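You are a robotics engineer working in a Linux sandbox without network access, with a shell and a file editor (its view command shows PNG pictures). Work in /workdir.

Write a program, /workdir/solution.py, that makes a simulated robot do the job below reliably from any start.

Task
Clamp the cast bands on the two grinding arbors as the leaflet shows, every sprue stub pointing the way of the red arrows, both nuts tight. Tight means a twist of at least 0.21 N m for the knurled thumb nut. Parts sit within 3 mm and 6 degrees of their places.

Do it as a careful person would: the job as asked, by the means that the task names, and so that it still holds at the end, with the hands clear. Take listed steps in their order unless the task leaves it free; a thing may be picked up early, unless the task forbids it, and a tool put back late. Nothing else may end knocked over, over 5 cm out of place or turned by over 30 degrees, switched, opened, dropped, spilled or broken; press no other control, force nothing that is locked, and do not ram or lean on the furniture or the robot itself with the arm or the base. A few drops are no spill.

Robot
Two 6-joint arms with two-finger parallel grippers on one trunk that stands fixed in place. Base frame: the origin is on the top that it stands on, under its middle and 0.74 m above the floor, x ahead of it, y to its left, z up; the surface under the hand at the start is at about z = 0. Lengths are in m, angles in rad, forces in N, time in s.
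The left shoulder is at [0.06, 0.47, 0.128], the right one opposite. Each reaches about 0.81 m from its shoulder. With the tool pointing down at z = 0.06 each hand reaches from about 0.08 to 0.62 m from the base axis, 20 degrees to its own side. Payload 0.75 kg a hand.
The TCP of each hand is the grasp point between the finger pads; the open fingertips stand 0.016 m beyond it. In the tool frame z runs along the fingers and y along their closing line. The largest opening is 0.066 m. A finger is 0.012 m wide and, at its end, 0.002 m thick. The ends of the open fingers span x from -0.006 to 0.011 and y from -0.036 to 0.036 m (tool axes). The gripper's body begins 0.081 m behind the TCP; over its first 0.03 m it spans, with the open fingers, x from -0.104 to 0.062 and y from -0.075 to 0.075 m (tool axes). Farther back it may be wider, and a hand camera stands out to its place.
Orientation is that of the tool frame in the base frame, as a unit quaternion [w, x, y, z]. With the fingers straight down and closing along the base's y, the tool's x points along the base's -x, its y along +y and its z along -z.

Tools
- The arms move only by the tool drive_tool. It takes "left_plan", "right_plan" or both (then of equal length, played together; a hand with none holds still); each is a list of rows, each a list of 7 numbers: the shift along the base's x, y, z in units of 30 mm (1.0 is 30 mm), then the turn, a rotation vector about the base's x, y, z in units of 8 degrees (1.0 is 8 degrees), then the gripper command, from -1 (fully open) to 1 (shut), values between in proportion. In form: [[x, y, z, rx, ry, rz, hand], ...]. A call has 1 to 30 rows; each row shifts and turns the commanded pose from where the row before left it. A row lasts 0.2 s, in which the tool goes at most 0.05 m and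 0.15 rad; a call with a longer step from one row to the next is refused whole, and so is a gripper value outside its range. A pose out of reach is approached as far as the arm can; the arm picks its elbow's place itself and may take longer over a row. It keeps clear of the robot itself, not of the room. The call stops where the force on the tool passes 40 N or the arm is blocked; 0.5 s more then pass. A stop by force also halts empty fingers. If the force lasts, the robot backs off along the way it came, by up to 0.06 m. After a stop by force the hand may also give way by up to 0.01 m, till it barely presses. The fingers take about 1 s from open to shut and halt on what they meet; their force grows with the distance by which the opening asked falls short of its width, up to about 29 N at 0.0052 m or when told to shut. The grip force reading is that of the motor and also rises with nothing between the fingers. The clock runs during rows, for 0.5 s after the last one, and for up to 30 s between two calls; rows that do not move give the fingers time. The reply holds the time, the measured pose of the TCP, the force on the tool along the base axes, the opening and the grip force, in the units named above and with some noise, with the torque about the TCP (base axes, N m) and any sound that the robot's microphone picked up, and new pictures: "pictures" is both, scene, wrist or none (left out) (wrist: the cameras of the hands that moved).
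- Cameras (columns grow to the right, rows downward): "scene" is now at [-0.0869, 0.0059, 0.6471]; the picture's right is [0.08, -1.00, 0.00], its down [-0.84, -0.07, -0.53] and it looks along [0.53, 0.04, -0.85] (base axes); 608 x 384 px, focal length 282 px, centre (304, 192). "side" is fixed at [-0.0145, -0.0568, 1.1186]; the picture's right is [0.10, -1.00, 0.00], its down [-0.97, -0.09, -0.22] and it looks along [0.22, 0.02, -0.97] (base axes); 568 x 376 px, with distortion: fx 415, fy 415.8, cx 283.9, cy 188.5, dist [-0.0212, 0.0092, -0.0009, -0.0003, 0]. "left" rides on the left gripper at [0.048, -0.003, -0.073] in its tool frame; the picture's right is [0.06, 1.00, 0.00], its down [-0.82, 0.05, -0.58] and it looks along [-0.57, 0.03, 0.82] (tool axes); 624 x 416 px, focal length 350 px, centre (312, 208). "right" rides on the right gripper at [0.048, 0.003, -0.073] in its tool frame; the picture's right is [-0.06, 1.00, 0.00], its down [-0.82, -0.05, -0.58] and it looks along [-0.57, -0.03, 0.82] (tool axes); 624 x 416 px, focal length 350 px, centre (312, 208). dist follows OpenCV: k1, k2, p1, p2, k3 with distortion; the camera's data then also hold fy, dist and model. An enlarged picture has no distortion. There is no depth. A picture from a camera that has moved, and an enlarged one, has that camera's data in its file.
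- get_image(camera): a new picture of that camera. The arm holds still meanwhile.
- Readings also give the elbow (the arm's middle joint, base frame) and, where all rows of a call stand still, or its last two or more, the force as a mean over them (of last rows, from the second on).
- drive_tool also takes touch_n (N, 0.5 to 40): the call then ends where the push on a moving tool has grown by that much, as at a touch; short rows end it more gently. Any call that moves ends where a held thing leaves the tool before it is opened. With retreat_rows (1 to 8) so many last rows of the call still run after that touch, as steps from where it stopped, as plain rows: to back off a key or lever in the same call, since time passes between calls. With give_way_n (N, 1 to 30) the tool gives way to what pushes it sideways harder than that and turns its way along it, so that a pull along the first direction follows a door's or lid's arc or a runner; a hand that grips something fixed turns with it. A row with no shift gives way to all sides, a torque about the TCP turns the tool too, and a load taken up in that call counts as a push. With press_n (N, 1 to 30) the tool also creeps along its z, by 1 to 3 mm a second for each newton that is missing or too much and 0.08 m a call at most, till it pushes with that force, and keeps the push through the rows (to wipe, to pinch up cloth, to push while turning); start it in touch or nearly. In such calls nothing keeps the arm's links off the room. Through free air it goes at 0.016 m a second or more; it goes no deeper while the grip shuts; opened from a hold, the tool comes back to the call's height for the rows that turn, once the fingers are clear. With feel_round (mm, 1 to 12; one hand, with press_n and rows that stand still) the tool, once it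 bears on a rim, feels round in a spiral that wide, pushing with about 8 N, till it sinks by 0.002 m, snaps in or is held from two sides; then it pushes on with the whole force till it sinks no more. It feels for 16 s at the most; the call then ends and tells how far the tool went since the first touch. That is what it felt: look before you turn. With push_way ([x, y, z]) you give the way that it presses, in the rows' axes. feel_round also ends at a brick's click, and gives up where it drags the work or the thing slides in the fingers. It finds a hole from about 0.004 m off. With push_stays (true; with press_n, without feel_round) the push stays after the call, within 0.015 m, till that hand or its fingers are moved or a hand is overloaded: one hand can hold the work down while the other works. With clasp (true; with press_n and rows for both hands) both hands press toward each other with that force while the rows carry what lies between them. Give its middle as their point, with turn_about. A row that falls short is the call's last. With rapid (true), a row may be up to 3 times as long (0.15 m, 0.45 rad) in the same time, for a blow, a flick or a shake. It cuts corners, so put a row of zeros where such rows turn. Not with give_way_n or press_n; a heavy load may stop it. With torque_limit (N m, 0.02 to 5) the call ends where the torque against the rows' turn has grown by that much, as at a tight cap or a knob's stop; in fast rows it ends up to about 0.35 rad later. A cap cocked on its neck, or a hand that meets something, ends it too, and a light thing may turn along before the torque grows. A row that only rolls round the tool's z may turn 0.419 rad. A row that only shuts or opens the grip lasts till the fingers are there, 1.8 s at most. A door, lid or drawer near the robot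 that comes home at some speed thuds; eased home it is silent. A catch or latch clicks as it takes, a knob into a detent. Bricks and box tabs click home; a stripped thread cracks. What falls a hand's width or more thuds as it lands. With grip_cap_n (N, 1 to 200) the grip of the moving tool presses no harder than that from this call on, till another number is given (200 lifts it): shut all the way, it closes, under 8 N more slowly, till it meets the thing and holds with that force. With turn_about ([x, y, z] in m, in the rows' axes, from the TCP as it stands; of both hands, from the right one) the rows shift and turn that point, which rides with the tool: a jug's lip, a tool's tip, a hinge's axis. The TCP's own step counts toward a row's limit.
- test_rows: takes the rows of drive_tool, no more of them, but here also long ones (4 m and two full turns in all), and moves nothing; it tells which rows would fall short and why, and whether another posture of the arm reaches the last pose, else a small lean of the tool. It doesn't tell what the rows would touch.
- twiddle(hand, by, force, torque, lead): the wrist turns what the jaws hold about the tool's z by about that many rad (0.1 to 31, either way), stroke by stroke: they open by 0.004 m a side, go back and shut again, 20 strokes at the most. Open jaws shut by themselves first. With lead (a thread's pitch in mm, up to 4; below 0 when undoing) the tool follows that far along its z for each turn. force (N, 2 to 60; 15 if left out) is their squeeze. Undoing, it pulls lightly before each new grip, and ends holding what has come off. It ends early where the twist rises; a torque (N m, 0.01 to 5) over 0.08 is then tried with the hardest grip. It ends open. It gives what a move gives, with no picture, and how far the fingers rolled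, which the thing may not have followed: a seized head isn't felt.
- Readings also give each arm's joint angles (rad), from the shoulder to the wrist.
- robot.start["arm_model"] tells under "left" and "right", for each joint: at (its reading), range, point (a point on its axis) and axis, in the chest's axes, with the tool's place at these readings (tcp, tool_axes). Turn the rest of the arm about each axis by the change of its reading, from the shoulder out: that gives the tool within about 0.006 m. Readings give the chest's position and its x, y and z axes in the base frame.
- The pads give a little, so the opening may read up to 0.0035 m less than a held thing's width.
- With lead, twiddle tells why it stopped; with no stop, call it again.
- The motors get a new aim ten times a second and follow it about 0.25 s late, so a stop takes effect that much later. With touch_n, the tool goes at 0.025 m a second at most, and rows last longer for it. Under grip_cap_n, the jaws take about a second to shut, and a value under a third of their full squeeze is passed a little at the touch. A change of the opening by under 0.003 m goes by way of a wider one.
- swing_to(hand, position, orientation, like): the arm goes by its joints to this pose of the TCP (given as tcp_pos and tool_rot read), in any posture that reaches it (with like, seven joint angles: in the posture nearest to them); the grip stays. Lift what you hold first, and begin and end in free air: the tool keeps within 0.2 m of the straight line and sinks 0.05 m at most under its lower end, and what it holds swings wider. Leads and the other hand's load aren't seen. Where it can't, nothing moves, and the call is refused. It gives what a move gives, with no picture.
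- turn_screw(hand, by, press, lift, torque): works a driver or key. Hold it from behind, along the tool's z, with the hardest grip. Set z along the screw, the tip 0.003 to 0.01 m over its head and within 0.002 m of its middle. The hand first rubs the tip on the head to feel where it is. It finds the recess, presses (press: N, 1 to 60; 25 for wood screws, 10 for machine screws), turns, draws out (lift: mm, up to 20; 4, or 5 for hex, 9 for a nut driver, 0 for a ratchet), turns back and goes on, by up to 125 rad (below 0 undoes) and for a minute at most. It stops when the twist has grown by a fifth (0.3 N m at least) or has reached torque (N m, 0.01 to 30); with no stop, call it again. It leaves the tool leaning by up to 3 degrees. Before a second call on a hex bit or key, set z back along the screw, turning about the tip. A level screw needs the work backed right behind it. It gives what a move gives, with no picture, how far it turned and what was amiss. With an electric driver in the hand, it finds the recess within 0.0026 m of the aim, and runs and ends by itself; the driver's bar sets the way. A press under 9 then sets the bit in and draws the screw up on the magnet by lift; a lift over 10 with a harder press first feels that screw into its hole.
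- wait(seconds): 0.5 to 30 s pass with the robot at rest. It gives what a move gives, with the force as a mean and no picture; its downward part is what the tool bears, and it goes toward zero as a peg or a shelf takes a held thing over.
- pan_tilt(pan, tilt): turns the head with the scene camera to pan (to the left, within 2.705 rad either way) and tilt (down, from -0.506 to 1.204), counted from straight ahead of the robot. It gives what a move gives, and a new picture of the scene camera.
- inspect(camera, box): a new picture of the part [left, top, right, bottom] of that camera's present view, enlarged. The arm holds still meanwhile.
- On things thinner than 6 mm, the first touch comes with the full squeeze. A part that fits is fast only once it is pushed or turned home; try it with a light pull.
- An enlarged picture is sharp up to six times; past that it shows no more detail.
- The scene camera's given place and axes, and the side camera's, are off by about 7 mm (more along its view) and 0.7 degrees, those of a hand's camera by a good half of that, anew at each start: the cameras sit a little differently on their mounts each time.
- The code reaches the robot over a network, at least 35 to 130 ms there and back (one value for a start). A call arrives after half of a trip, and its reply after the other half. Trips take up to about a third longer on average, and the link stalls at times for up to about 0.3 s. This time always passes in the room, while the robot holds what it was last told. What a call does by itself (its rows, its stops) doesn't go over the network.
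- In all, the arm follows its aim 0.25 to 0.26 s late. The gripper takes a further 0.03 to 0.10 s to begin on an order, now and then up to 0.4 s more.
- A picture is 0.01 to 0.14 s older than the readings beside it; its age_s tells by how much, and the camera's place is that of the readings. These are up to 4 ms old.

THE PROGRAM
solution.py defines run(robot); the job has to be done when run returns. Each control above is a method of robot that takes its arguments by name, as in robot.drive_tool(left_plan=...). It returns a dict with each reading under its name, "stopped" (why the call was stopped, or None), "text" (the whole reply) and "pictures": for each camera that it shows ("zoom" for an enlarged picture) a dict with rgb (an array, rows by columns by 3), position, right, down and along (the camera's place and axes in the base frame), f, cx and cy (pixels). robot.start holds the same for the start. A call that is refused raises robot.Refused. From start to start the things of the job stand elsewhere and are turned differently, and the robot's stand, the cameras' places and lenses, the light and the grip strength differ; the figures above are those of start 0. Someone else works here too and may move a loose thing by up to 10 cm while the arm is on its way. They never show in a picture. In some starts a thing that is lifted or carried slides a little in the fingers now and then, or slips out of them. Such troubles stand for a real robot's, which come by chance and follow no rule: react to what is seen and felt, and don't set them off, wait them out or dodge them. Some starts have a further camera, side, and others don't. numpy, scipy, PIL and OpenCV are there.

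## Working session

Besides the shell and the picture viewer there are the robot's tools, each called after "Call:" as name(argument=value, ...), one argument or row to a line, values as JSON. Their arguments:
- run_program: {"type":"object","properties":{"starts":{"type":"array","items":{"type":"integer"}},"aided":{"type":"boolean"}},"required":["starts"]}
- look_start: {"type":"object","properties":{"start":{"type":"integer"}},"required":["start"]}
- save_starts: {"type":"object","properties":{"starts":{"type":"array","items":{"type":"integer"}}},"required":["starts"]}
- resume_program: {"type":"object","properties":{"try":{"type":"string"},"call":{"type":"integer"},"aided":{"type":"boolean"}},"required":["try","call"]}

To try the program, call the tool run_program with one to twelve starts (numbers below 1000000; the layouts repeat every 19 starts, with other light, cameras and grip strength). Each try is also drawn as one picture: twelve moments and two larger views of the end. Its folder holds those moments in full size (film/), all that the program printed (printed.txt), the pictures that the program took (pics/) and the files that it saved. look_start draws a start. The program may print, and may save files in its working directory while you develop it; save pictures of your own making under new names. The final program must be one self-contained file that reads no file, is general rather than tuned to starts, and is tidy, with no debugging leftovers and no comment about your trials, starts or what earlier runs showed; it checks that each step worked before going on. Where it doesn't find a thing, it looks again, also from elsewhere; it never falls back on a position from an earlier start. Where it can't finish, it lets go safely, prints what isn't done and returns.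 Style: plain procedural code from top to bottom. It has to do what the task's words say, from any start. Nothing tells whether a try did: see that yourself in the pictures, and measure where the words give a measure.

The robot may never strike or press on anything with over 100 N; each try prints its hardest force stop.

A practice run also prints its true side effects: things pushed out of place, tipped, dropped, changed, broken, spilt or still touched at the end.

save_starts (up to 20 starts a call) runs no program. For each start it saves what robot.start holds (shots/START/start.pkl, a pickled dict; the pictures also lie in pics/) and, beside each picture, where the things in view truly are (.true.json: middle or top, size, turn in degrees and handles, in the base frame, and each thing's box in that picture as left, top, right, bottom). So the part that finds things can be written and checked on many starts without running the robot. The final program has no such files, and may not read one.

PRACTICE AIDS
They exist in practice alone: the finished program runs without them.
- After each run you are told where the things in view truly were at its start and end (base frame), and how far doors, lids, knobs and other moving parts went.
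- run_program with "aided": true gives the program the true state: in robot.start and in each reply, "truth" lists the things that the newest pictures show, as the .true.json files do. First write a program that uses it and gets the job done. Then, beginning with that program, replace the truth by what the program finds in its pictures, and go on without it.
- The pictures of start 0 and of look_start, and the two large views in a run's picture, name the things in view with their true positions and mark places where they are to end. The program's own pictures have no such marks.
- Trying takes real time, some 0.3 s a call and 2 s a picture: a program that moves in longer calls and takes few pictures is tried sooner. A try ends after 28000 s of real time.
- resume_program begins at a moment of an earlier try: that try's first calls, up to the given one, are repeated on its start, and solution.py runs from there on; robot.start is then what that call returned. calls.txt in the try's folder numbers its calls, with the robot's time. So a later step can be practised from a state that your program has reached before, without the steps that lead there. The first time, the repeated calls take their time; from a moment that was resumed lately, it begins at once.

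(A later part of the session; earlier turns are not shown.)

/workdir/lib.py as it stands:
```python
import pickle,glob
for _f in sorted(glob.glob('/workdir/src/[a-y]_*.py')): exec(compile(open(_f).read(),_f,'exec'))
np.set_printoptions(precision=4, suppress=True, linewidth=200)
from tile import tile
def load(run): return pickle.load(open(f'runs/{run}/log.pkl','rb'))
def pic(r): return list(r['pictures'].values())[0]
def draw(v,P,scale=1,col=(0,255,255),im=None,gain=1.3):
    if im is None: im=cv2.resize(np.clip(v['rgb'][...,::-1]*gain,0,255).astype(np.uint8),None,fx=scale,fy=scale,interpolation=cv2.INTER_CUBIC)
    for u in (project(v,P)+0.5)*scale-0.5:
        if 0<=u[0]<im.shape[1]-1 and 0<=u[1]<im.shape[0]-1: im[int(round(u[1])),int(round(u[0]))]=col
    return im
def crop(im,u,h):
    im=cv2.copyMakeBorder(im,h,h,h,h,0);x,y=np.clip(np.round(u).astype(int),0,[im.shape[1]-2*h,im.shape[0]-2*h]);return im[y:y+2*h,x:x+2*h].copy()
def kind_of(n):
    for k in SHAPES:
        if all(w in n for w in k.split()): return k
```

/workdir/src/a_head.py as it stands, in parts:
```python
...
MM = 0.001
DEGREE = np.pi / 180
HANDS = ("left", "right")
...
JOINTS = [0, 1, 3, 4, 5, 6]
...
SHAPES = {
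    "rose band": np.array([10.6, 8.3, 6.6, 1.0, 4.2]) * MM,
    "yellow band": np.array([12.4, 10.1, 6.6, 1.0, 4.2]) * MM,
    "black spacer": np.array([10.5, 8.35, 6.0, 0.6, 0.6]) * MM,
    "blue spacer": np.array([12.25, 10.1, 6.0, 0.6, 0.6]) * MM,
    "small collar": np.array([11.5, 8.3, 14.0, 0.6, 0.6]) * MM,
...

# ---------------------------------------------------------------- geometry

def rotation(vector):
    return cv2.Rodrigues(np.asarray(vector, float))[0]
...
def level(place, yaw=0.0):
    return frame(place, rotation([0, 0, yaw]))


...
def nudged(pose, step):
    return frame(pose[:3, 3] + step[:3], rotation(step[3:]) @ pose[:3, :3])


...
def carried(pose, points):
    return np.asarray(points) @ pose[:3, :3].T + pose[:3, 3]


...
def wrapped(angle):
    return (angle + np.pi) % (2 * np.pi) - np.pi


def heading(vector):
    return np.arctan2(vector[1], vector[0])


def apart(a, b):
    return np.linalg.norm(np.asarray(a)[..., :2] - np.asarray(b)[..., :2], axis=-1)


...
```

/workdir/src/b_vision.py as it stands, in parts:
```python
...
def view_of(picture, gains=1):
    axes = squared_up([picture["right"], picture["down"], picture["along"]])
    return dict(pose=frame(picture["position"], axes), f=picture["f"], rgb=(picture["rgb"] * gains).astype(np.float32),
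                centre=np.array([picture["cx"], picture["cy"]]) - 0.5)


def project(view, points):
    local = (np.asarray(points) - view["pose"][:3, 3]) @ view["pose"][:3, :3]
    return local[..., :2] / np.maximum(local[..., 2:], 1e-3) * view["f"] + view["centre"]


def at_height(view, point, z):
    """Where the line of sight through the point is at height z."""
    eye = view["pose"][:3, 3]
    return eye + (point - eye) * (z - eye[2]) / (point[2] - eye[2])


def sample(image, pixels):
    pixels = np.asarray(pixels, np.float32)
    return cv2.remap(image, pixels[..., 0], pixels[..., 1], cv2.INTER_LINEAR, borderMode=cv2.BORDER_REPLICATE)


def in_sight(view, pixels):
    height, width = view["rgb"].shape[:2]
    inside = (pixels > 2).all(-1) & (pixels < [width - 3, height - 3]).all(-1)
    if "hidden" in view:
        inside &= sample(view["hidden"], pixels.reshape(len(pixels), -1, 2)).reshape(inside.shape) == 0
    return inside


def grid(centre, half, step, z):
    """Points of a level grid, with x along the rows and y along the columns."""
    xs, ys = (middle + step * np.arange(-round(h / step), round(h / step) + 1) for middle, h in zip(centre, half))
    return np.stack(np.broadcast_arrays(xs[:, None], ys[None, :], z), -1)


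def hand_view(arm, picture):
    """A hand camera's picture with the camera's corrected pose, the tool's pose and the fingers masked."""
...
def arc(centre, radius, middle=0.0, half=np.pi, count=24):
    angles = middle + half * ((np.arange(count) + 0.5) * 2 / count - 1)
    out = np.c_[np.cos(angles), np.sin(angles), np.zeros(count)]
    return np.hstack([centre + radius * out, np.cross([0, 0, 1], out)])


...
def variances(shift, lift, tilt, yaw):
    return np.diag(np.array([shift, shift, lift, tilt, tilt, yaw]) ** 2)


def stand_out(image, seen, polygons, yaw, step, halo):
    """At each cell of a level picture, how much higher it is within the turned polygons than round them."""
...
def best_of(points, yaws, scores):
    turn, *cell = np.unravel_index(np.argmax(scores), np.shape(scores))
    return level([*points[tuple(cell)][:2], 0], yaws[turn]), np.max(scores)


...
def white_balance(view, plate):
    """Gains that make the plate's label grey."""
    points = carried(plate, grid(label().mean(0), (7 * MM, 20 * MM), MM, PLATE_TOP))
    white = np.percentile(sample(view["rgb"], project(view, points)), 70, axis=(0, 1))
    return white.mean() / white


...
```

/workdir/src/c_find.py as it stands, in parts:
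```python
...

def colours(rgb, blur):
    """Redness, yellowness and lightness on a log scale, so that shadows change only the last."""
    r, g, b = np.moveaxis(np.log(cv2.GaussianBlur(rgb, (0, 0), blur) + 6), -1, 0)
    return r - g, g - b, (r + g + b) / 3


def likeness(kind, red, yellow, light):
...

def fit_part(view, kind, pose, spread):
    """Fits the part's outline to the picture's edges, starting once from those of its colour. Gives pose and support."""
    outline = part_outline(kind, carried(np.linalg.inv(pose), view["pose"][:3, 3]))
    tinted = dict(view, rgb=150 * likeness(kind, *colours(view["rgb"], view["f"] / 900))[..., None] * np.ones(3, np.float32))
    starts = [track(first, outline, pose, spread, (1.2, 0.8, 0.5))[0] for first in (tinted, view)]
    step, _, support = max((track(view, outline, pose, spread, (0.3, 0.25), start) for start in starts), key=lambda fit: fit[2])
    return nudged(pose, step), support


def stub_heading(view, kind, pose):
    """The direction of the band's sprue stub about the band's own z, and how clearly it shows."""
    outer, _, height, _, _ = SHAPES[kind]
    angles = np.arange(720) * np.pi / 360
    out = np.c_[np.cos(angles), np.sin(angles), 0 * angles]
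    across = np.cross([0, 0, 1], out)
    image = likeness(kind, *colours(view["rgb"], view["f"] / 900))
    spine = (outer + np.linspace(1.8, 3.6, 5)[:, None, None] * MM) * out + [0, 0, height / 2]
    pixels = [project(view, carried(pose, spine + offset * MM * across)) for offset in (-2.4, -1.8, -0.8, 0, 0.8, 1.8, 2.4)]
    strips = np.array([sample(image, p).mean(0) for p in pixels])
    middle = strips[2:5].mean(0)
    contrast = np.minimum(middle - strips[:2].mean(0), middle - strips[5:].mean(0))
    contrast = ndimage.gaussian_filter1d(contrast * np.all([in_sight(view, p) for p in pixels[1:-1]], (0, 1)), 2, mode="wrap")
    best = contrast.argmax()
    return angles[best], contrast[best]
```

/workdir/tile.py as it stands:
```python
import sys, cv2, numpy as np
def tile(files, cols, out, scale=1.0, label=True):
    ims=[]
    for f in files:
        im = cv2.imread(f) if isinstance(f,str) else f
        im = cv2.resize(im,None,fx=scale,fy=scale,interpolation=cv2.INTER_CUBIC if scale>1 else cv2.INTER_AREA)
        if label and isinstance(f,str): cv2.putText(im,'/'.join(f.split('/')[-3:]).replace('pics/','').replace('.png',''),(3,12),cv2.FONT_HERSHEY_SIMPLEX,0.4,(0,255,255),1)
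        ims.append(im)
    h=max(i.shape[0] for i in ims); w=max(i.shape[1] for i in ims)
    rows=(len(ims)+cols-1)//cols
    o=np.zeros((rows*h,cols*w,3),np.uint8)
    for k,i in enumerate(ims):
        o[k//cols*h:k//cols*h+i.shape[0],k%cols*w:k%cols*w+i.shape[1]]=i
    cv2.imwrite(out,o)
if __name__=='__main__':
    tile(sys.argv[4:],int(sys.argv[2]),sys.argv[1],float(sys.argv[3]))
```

```bash
cd /workdir && python3 - <<'EOF'
s=open('src/a_head.py').read()
s=s.replace('''

# ---------------------------------------------------------------- geometry''','''# Their colours: redness, yellowness, leeway in saturation and in hue, lightness and its leeway.
COLOURS = {
    "rose band": (0.37, 0.20, 0.18, 0.075, 4.5, 1.0),
    "yellow band": (0.25, 1.10, 0.32, 0.2, 4.2, 1.0),
    "black spacer": (0.01, 0.01, 0.14, 0.14, 3.4, 0.55),
    "blue spacer": (-0.35, -0.66, 0.3, 0.2, 4.1, 1.0),
    "small collar": (0.0, 0.03, 0.12, 0.12, 4.8, 0.6),
    "large collar": (0.0, 0.03, 0.12, 0.12, 4.8, 0.6),
    "nut": (0.21, 0.74, 0.22, 0.12, 4.4, 1.0),
    "bar": (0.75, 0.75, 0.3, 0.2, 4.3, 1.0),
    "table": (-0.29, -0.03, 0.11, 0.09, 4.2, 1.5),
    "paper": (0.0, 0.0, 0.12, 0.12, 5.3, 0.4),
}
POST_TOP = 21 * MM
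REST_TOP = 14 * MM


# ---------------------------------------------------------------- geometry''',1)
open('src/a_head.py','w').write(s)
s=open('src/b_vision.py').read()
s=s.replace('''    """Gains that make the plate's label grey."""''','''    """Gains that make the plate's label a standard grey."""''').replace("    return white.mean() / white\n","    return 180 / white\n")
open('src/b_vision.py','w').write(s)
s=open('src/c_find.py').read()
a=s.index('def colours');b=s.index('def fit_part')
s=s[:a]+'''def likeness(view, kind, blur=0.8):
    """From 0 to 1, how much each pixel has the kind's colour. On a log scale, shadows change only the lightness."""
    r, g, b = np.moveaxis(np.log(cv2.GaussianBlur(view["rgb"], (0, 0), blur) + 6), -1, 0)
    red, yellow, saturation_leeway, hue_leeway, light, light_leeway = COLOURS[kind]
    cos, sin = np.array([red, yellow]) / max(np.hypot(red, yellow), 1e-9) if red or yellow else (1, 0)
    redder, yellower = r - g - red, g - b - yellow
    off = (((cos * redder + sin * yellower) / saturation_leeway) ** 2 + ((cos * yellower - sin * redder) / hue_leeway) ** 2
           + (((r + g + b) / 3 - light) / light_leeway) ** 2)
    return np.exp(-off / 2).astype(np.float32)


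def shifted(image, offset):
    matrix = np.array([[1, 0, -offset[1]], [0, 1, -offset[0]]], np.float32)
    return cv2.warpAffine(image, matrix, image.shape[::-1], borderMode=cv2.BORDER_REPLICATE)


def round_scores(view, image, kind, points, step):
    """How well a round part stands out on all sides if it stood at each of the grid's points."""
    outer, bore, height, _, rise = SHAPES[kind]
    top, foot = (sample(image, project(view, points + [0, 0, z])) for z in (height - rise / 3, rise / 3))
    towards = view["pose"][:2, 3] - points[..., :2]
    contrasts = []
    for angle in np.arange(16) * np.pi / 8:
        out = np.array([np.cos(angle), np.sin(angle)])
        beside = np.where(towards @ out > 0, *(shifted(plane, out * (outer + 1.3 * MM) / step) for plane in (foot, top)))
        contrasts.append(shifted(top, out * (outer - MM) / step) - beside)
    score = np.sort(contrasts, 0)[:-2].mean(0)
    within = np.mean([shifted(top, arm * 0.0075 / step if kind == "nut" else arm * 0.5 * bore / step) for arm in arc(0, 1, count=8)[:, :2]], 0)
    if kind == "nut":
        score = np.minimum(score, within - 0.2)
    elif kind == "yellow band":
        score = score - within
    return score * in_sight(view, project(view, points + [0, 0, height]))


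def bar_scores(view, image, points, step, yaws):
    pixels = project(view, points + [0, 0, SHAPES["bar"][2]])
    corners = np.array([[-1, -1], [1, -1], [1, 1], [-1, 1]]) * [0.06, SHAPES["bar"][0]]
    return np.array([stand_out(sample(image, pixels), in_sight(view, pixels), [corners], yaw, step, 7 * MM) for yaw in yaws])


def spot_part(view, kind, around, reach, levels, step):
    """The best match of the part near a pose, standing at one of the levels. Gives its pose and score."""
    image, matches = likeness(view, kind), []
    for z in levels:
        middle = at_height(view, around[:3, 3], z)
        points = grid(middle, (reach + (0.07 if kind == "bar" else 0.016),) * 2, step, z)
        yaws = heading(around[:, 0]) + (np.arange(-8, 9, 2) * DEGREE if kind == "bar" else np.zeros(1))
        scores = bar_scores(view, image, points, step, yaws) if kind == "bar" else round_scores(view, image, kind, points, step)[None]
        pose, score = best_of(points, yaws, scores * (apart(points, middle) < reach))
        matches.append((nudged(pose, np.array([0, 0, z, 0, 0, 0])), score))
    return max(matches, key=lambda match: match[1])


'''+s[b:]
s=s.replace('''rgb=150 * likeness(kind, *colours(view["rgb"], view["f"] / 900))[..., None] * np.ones(3, np.float32))''','''rgb=np.dstack([100 * likeness(view, kind, 1.2)] * 3))''')
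s=s.replace('''image = likeness(kind, *colours(view["rgb"], view["f"] / 900))''','''image = likeness(view, kind, 1.2)''')
open('src/c_find.py','w').write(s)
EOF
cat > t16.py <<'EOF'
from lib import *
import time
D=pickle.load(open('cal.pkl','rb'))
for run,(plate,A,seen) in D.items():
    L=load(run);z=view_of(pic([r for t,r in L if t=='splate'][0]));g=white_balance(z,seen)
    V=[view_of(pic(r),g) for t,r in L if t=='tile']
    for v in V: v['pose']=plate@np.linalg.inv(seen)@v['pose']
    th=[r['thing'] for t,r in L if t=='part'];t0=time.time();out=[]
    for k in SHAPES:
        C=[]
        for v in V:
            zz={'nut':0,'bar':.014}.get(k,.021);step=2*MM if k=='bar' else MM
            mid=at_height(v,v['pose'][:3,3]+v['pose'][:3,:3]@np.r_[(np.array([304,192])-v['centre'])/v['f'],1],zz)
            P=grid(mid,(0.2,0.22),step,zz);im=likeness(v,k,0.6)
            s=bar_scores(v,im,P,step,np.arange(0,180,6)*DEGREE).max(0) if k=='bar' else round_scores(v,im,k,P,step)
            for c in np.argwhere((s==ndimage.maximum_filter(s,21))&(s>0.08)): C.append((s[tuple(c)],P[tuple(c)]))
        C.sort(key=lambda c:-c[0]);K=[]
        for sc,p in C:
            if all(apart(p,q)>.02 for _,q in K) and p[0]<.4: K.append((sc,p))
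        def name(p):
            t=min(th,key=lambda t:apart(t['centre'],p));n=kind_of(t['name'])
            return ('' if n==k else '!'+n[:3]) if apart(t['centre'],p)<.028 else '!(%d,%d)'%tuple(p[:2]*1000)
        out.append(k[:5]+' '+' '.join('%.2f%s'%(sc,name(p)) for sc,p in K[:5]))
    print(run,round(time.time()-t0,1),' | '.join(out))
    for h in HANDS:
        arm=A[h];arm['gains']=1;G=[]
        for t,r in L:
            if t=='plate' and r['hand']==h:
                arm['joints']=np.array(r[h+'_joint angles'])[JOINTS];G.append(white_balance(hand_view(arm,pic(r)),plate))
        arm['gains']=np.median(G,0);print('   gains',g,arm['gains'],np.array(G)[:,1].round(2))
    out={}
    for i,(t,r) in enumerate(L):
        if t!='partz': continue
        r0=L[i-1][1];th=r0['thing'];h=r0['hand'];arm=A[h];k=kind_of(th['name']);arm['joints']=np.array(r0[h+'_joint angles'])[JOINTS]
        v=hand_view(arm,pic(r0));T,s=spot_part(v,k,level(np.r_[th['centre'][:2],.021],np.radians(th['yaw'])),0.03,(0,.012,.021) if k!='bar' else (.014,),0.7*MM)
        if k!='bar':
            v=hand_view(arm,pic(r));T,s2=spot_part(v,k,T,0.005,(0,.012,.021),0.4*MM)
        z0=T[2,3];T,sup=fit_part(v,k,T,variances(.003,.005,.004,.05));a=stub_heading(v,k,T) if 'band' in k else None
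        out.setdefault(k,[]).append('%.2f %.2f z%d %.1f s%.2f'%(s,s2,z0*1000,T[2,3]*1000,sup)+(' (%.1f %.2f)'%(wrapped(a[0]+heading(T[:,0])-np.radians(th['yaw']))*57.3,a[1]) if a else ''))
    for k in out: print('     ',k[:5],' | '.join(out[k]))
EOF
python3 t16.py
```

```text
007_start0 7.4 rose  0.69 0.66 0.64 0.15!bla 0.14!bla | yello 0.38 0.34 0.31 | black 0.45 0.41 0.19!(6,357) 0.18!(-26,-407) 0.17!(204,99) | blue  0.74 0.67 0.17!(197,10) | small 0.79 0.40!lar 0.38!(222,12) 0.33!(164,62) 0.32!(167,40) | large 0.77 0.52!sma 0.29!(163,60) 0.23!(227,13) 0.20!(25,-477) | nut 0.77 0.73 0.21!yel 0.20!yel 0.19!yel | bar 0.65 0.11!(359,218)
   gains [1.1861 1.1561 1.193 ] [1.3816 1.3398 1.4556] [1.65 1.19 1.46 1.17 1.17 1.34 1.69 1.39 1.03]
   gains [1.1861 1.1561 1.193 ] [1.0334 1.0112 1.0638] [1.36 0.91 1.01 0.95 0.92 1.02 1.07 1.18 0.93]
      rose  0.70 0.87 z12 20.7 s0.99 (-1.0 0.55) | 0.18 0.35 z12 11.8 s0.66 (-0.5 0.40) | 0.78 0.90 z21 23.0 s0.96 (-0.5 0.83)
      blue  0.84 0.94 z21 21.3 s0.90 | 0.90 0.91 z21 23.2 s0.92
      small 0.85 0.90 z21 21.6 s0.85
      yello 0.42 0.64 z21 19.8 s0.95 (-0.5 0.74) | 0.52 0.71 z21 22.6 s0.99 (-1.0 0.70) | 0.57 0.79 z21 21.7 s0.96 (-1.0 0.69)
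      black 0.37 0.48 z21 20.6 s0.89 | 0.76 0.87 z21 22.2 s0.97
      bar 0.48 0.48 z14 13.0 s0.95
      nut 0.72 0.78 z0 -0.2 s0.94 | 0.73 0.78 z0 -0.3 s1.00
      large 0.90 0.91 z21 23.0 s0.84
007_start22 9.0 rose  0.68 0.65 0.43 0.16!bla 0.11!bla | yello 0.32 0.31 0.30 | black 0.44 0.41 0.21!(398,-187) 0.21!(18,356) 0.20!(-57,-415) | blue  0.70 0.67 0.19!(212,-33) | small 0.84 0.49!(397,-21) 0.45!(395,-50) 0.44!(377,-196) 0.42!(387,-115) | large 0.84 0.46!(398,-25) 0.42!sma 0.42!(396,-48) 0.41!(379,-195) | nut 0.79 0.76 0.18!yel 0.17!yel 0.12!yel | bar 0.71 0.25!(349,42) 0.25!(301,42) 0.25!(286,-35) 0.24!(338,-35)
   gains [0.9658 0.9858 1.0493] [0.9173 0.9746 1.0812] [1.06 0.94 1.06 0.95 0.83 1.05 0.97 1.08 0.89]
   gains [0.9658 0.9858 1.0493] [0.828  0.8737 1.0116] [0.99 0.77 0.93 0.78 0.8  0.92 0.95 0.87 0.77]
      rose  0.86 0.86 z21 20.7 s0.97 (-0.0 0.67) | 0.66 0.72 z12 11.2 s0.65 (-0.0 0.61) | 0.77 0.90 z21 22.6 s0.97 (0.5 0.86)
      blue  0.90 0.97 z21 21.2 s0.98 | 0.91 0.96 z21 23.0 s0.99
      small 0.71 0.64 z21 21.6 s1.00
      yello 0.51 0.64 z21 20.5 s0.97 (0.5 0.70) | 0.43 0.64 z21 22.6 s0.91 (0.0 0.62) | 0.53 0.77 z21 19.4 s0.78 (-1.0 0.69)
      black 0.69 0.87 z21 20.8 s0.96 | 0.81 0.98 z21 22.6 s0.96
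      bar 0.56 0.87 z14 14.4 s0.95
      nut 0.77 0.79 z0 -1.2 s0.99 | 0.77 0.79 z0 1.1 s1.00
      large 0.94 0.93 z21 22.9 s0.84
007_start24 10.0 rose  0.72 0.70 0.65 0.16!(350,-178) 0.14!bla | yello 0.40 0.34 0.33 | black 0.52 0.26 0.23!(14,364) 0.20!(-28,-405) 0.19!(79,-373) | blue  0.70 0.68 0.18!(249,-84) | small 0.77 0.38!(218,-30) 0.38!(218,-53) 0.37!lar 0.35!(277,-89) | large 0.80 0.51!sma 0.31!(218,-51) 0.21!(278,-87) 0.19!(25,-473) | nut 0.79 0.79 0.22!yel 0.18!yel 0.17!yel | bar 0.70
   gains [1.0823 1.0681 1.1196] [1.1362 1.0639 1.093 ] [1.16 1.03 1.06 0.92 0.89 1.2  1.19 1.12 0.93]
   gains [1.0823 1.0681 1.1196] [1.1091 1.0724 1.141 ] [1.17 0.94 1.11 1.01 1.07 1.07 1.05 1.1  0.92]
      rose  0.76 0.81 z21 21.8 s0.98 (-1.5 0.52) | 0.64 0.71 z21 21.6 s0.90 (-0.5 0.67) | 0.74 0.85 z12 20.8 s0.93 (-0.5 0.82)
      blue  0.94 0.95 z21 22.4 s0.97 | 0.86 0.93 z21 21.3 s0.92
      small 0.89 0.84 z21 22.3 s0.92
      yello 0.55 0.74 z21 21.7 s0.96 (-1.5 0.67) | 0.43 0.74 z21 21.8 s0.98 (-1.0 0.66) | 0.53 0.70 z21 19.5 s0.97 (-0.5 0.73)
      black 0.74 0.86 z12 21.9 s0.98 | 0.83 0.90 z21 20.3 s0.96
      nut 0.78 0.67 z0 0.1 s0.92 | 0.77 0.79 z0 0.8 s0.95
      large 0.92 0.94 z21 20.2 s0.90
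      bar 0.75 0.94 z14 11.1 s0.94
007_start9 9.5 rose  0.66 0.57 0.54 0.13!bla 0.12!bla | yello 0.32 0.31 0.27 | black 0.43 0.40 0.25!(378,125) 0.25!(14,376) 0.21!(-39,-395) | blue  0.70 0.67 0.20!(160,-14) | small 0.84 0.43!(362,158) 0.43!(357,108) 0.40!(339,-67) 0.37!(341,-40) | large 0.80 0.55!sma 0.44!(362,146) 0.43!(364,168) 0.41!(357,106) | nut 0.76 0.76 0.16!yel 0.15!yel 0.15!yel | bar 0.71 0.27!nut 0.26!(332,53) 0.16!(274,54) 0.16!(284,104)
   gains [0.8738 0.9107 1.0046] [0.9887 0.9882 1.0588] [1.45 0.89 1.07 0.99 0.87 1.08 0.92 1.18 0.85]
   gains [0.8738 0.9107 1.0046] [0.7768 0.7929 0.8511] [1.18 0.79 1.02 0.73 0.72 0.93 0.77 0.81 0.72]
      rose  0.83 0.92 z21 19.9 s0.98 (0.0 0.53) | 0.45 0.66 z12 20.2 s0.96 (0.5 0.68) | 0.72 0.84 z21 21.5 s0.99 (1.0 0.80)
      blue  0.91 0.95 z21 20.6 s0.93 | 0.91 0.95 z21 21.9 s1.00
      small 0.91 0.80 z21 20.8 s0.97
      yello 0.45 0.69 z21 20.2 s0.97 (0.0 0.74) | 0.48 0.68 z21 21.3 s0.99 (1.0 0.70) | 0.56 0.78 z21 21.2 s0.97 (0.5 0.66)
      black 0.47 0.70 z21 21.0 s0.89 | 0.67 0.98 z21 21.4 s0.96
      bar 0.56 0.70 z14 15.0 s0.95
      nut 0.78 0.78 z0 -0.3 s0.97 | 0.77 0.77 z0 0.2 s0.98
      large 0.95 0.85 z21 21.4 s0.87
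```

```bash
cd /workdir && rm -f v/*.png; cat > t17.py <<'EOF'
from lib import *
D=pickle.load(open('cal.pkl','rb'));ims=[]
for run,(plate,A,seen) in D.items():
    L=load(run)
    for h in HANDS:
        arm=A[h];arm['gains']=1;G=[]
        for t,r in L:
            if t=='plate' and r['hand']==h:
                arm['joints']=np.array(r[h+'_joint angles'])[JOINTS];G.append(white_balance(hand_view(arm,pic(r)),plate))
        arm['gains']=np.median(G,0)
    n=0
    for i,(t,r) in enumerate(L):
        if t!='partz': continue
        r0=L[i-1][1];th=r0['thing'];h=r0['hand'];arm=A[h];k=kind_of(th['name']);arm['joints']=np.array(r0[h+'_joint angles'])[JOINTS]
        if k!='rose band': continue
        n+=1
        v=hand_view(arm,pic(r));T,s=spot_part(v,k,level(np.r_[th['centre'][:2],.021]),0.03,(.021,),0.4*MM)
        l=np.log(cv2.GaussianBlur(v['rgb'],(0,0),0.8)+6);col=np.dstack([l[...,0]-l[...,1],l[...,1]-l[...,2],l.mean(2)])
        a=sample(col,project(v,carried(T,arc([0,0,.0055],.0097,count=48)[:,:3]))[None])[0];b=sample(col,project(v,carried(T,arc([0,0,.003],.0135,count=48)[:,:3]))[None])[0]
        print(run,round(s,2),np.median(a,0).round(2),a.std(0).round(2),'hue',np.degrees(np.arctan2(a[:,1],a[:,0])).mean().round(),np.median(b,0).round(2),np.degrees(np.arctan2(b[:,1],b[:,0])).mean().round())
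        if n==2: u=project(v,T[:3,3]);ims+=[crop(draw(v,np.zeros((0,3)),gain=2),u,110),crop(np.dstack([likeness(v,k)*255]*3).astype(np.uint8),u,110)]
tile(ims,8,'v/a.png')
pickle.dump(D,open('cal.pkl','wb'))
EOF
python3 t17.py
```

```text
007_start0 0.84 [0.36 0.18 4.62] [0.03 0.03 0.15] hue 26.0 [0.27 0.39 4.06] 54.0
007_start0 0.31 [0.31 0.13 4.97] [0.04 0.06 0.38] hue 25.0 [0.22 0.2  4.56] 45.0
007_start0 0.9 [0.35 0.2  4.45] [0.02 0.02 0.13] hue 29.0 [0.26 0.38 4.05] 55.0
007_start22 0.85 [0.35 0.21 4.26] [0.02 0.02 0.12] hue 32.0 [0.29 0.46 3.62] 57.0
007_start22 0.71 [0.33 0.18 4.41] [0.02 0.03 0.18] hue 30.0 [0.24 0.29 3.8 ] 50.0
007_start22 0.91 [0.35 0.21 4.29] [0.02 0.03 0.19] hue 30.0 [0.27 0.41 3.91] 56.0
007_start24 0.82 [0.33 0.21 4.36] [0.01 0.02 0.16] hue 32.0 [0.26 0.4  3.97] 56.0
007_start24 0.7 [0.32 0.2  4.36] [0.03 0.03 0.12] hue 31.0 [0.22 0.26 3.96] 51.0
007_start24 0.85 [0.35 0.2  4.38] [0.02 0.03 0.22] hue 29.0 [0.26 0.4  3.99] 56.0
007_start9 0.92 [0.35 0.21 4.45] [0.03 0.02 0.12] hue 30.0 [0.27 0.43 3.88] 56.0
007_start9 0.62 [0.3  0.19 4.53] [0.03 0.03 0.22] hue 30.0 [0.24 0.26 4.21] 49.0
007_start9 0.84 [0.35 0.22 4.41] [0.01 0.02 0.12] hue 31.0 [0.26 0.4  4.05] 55.0
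```

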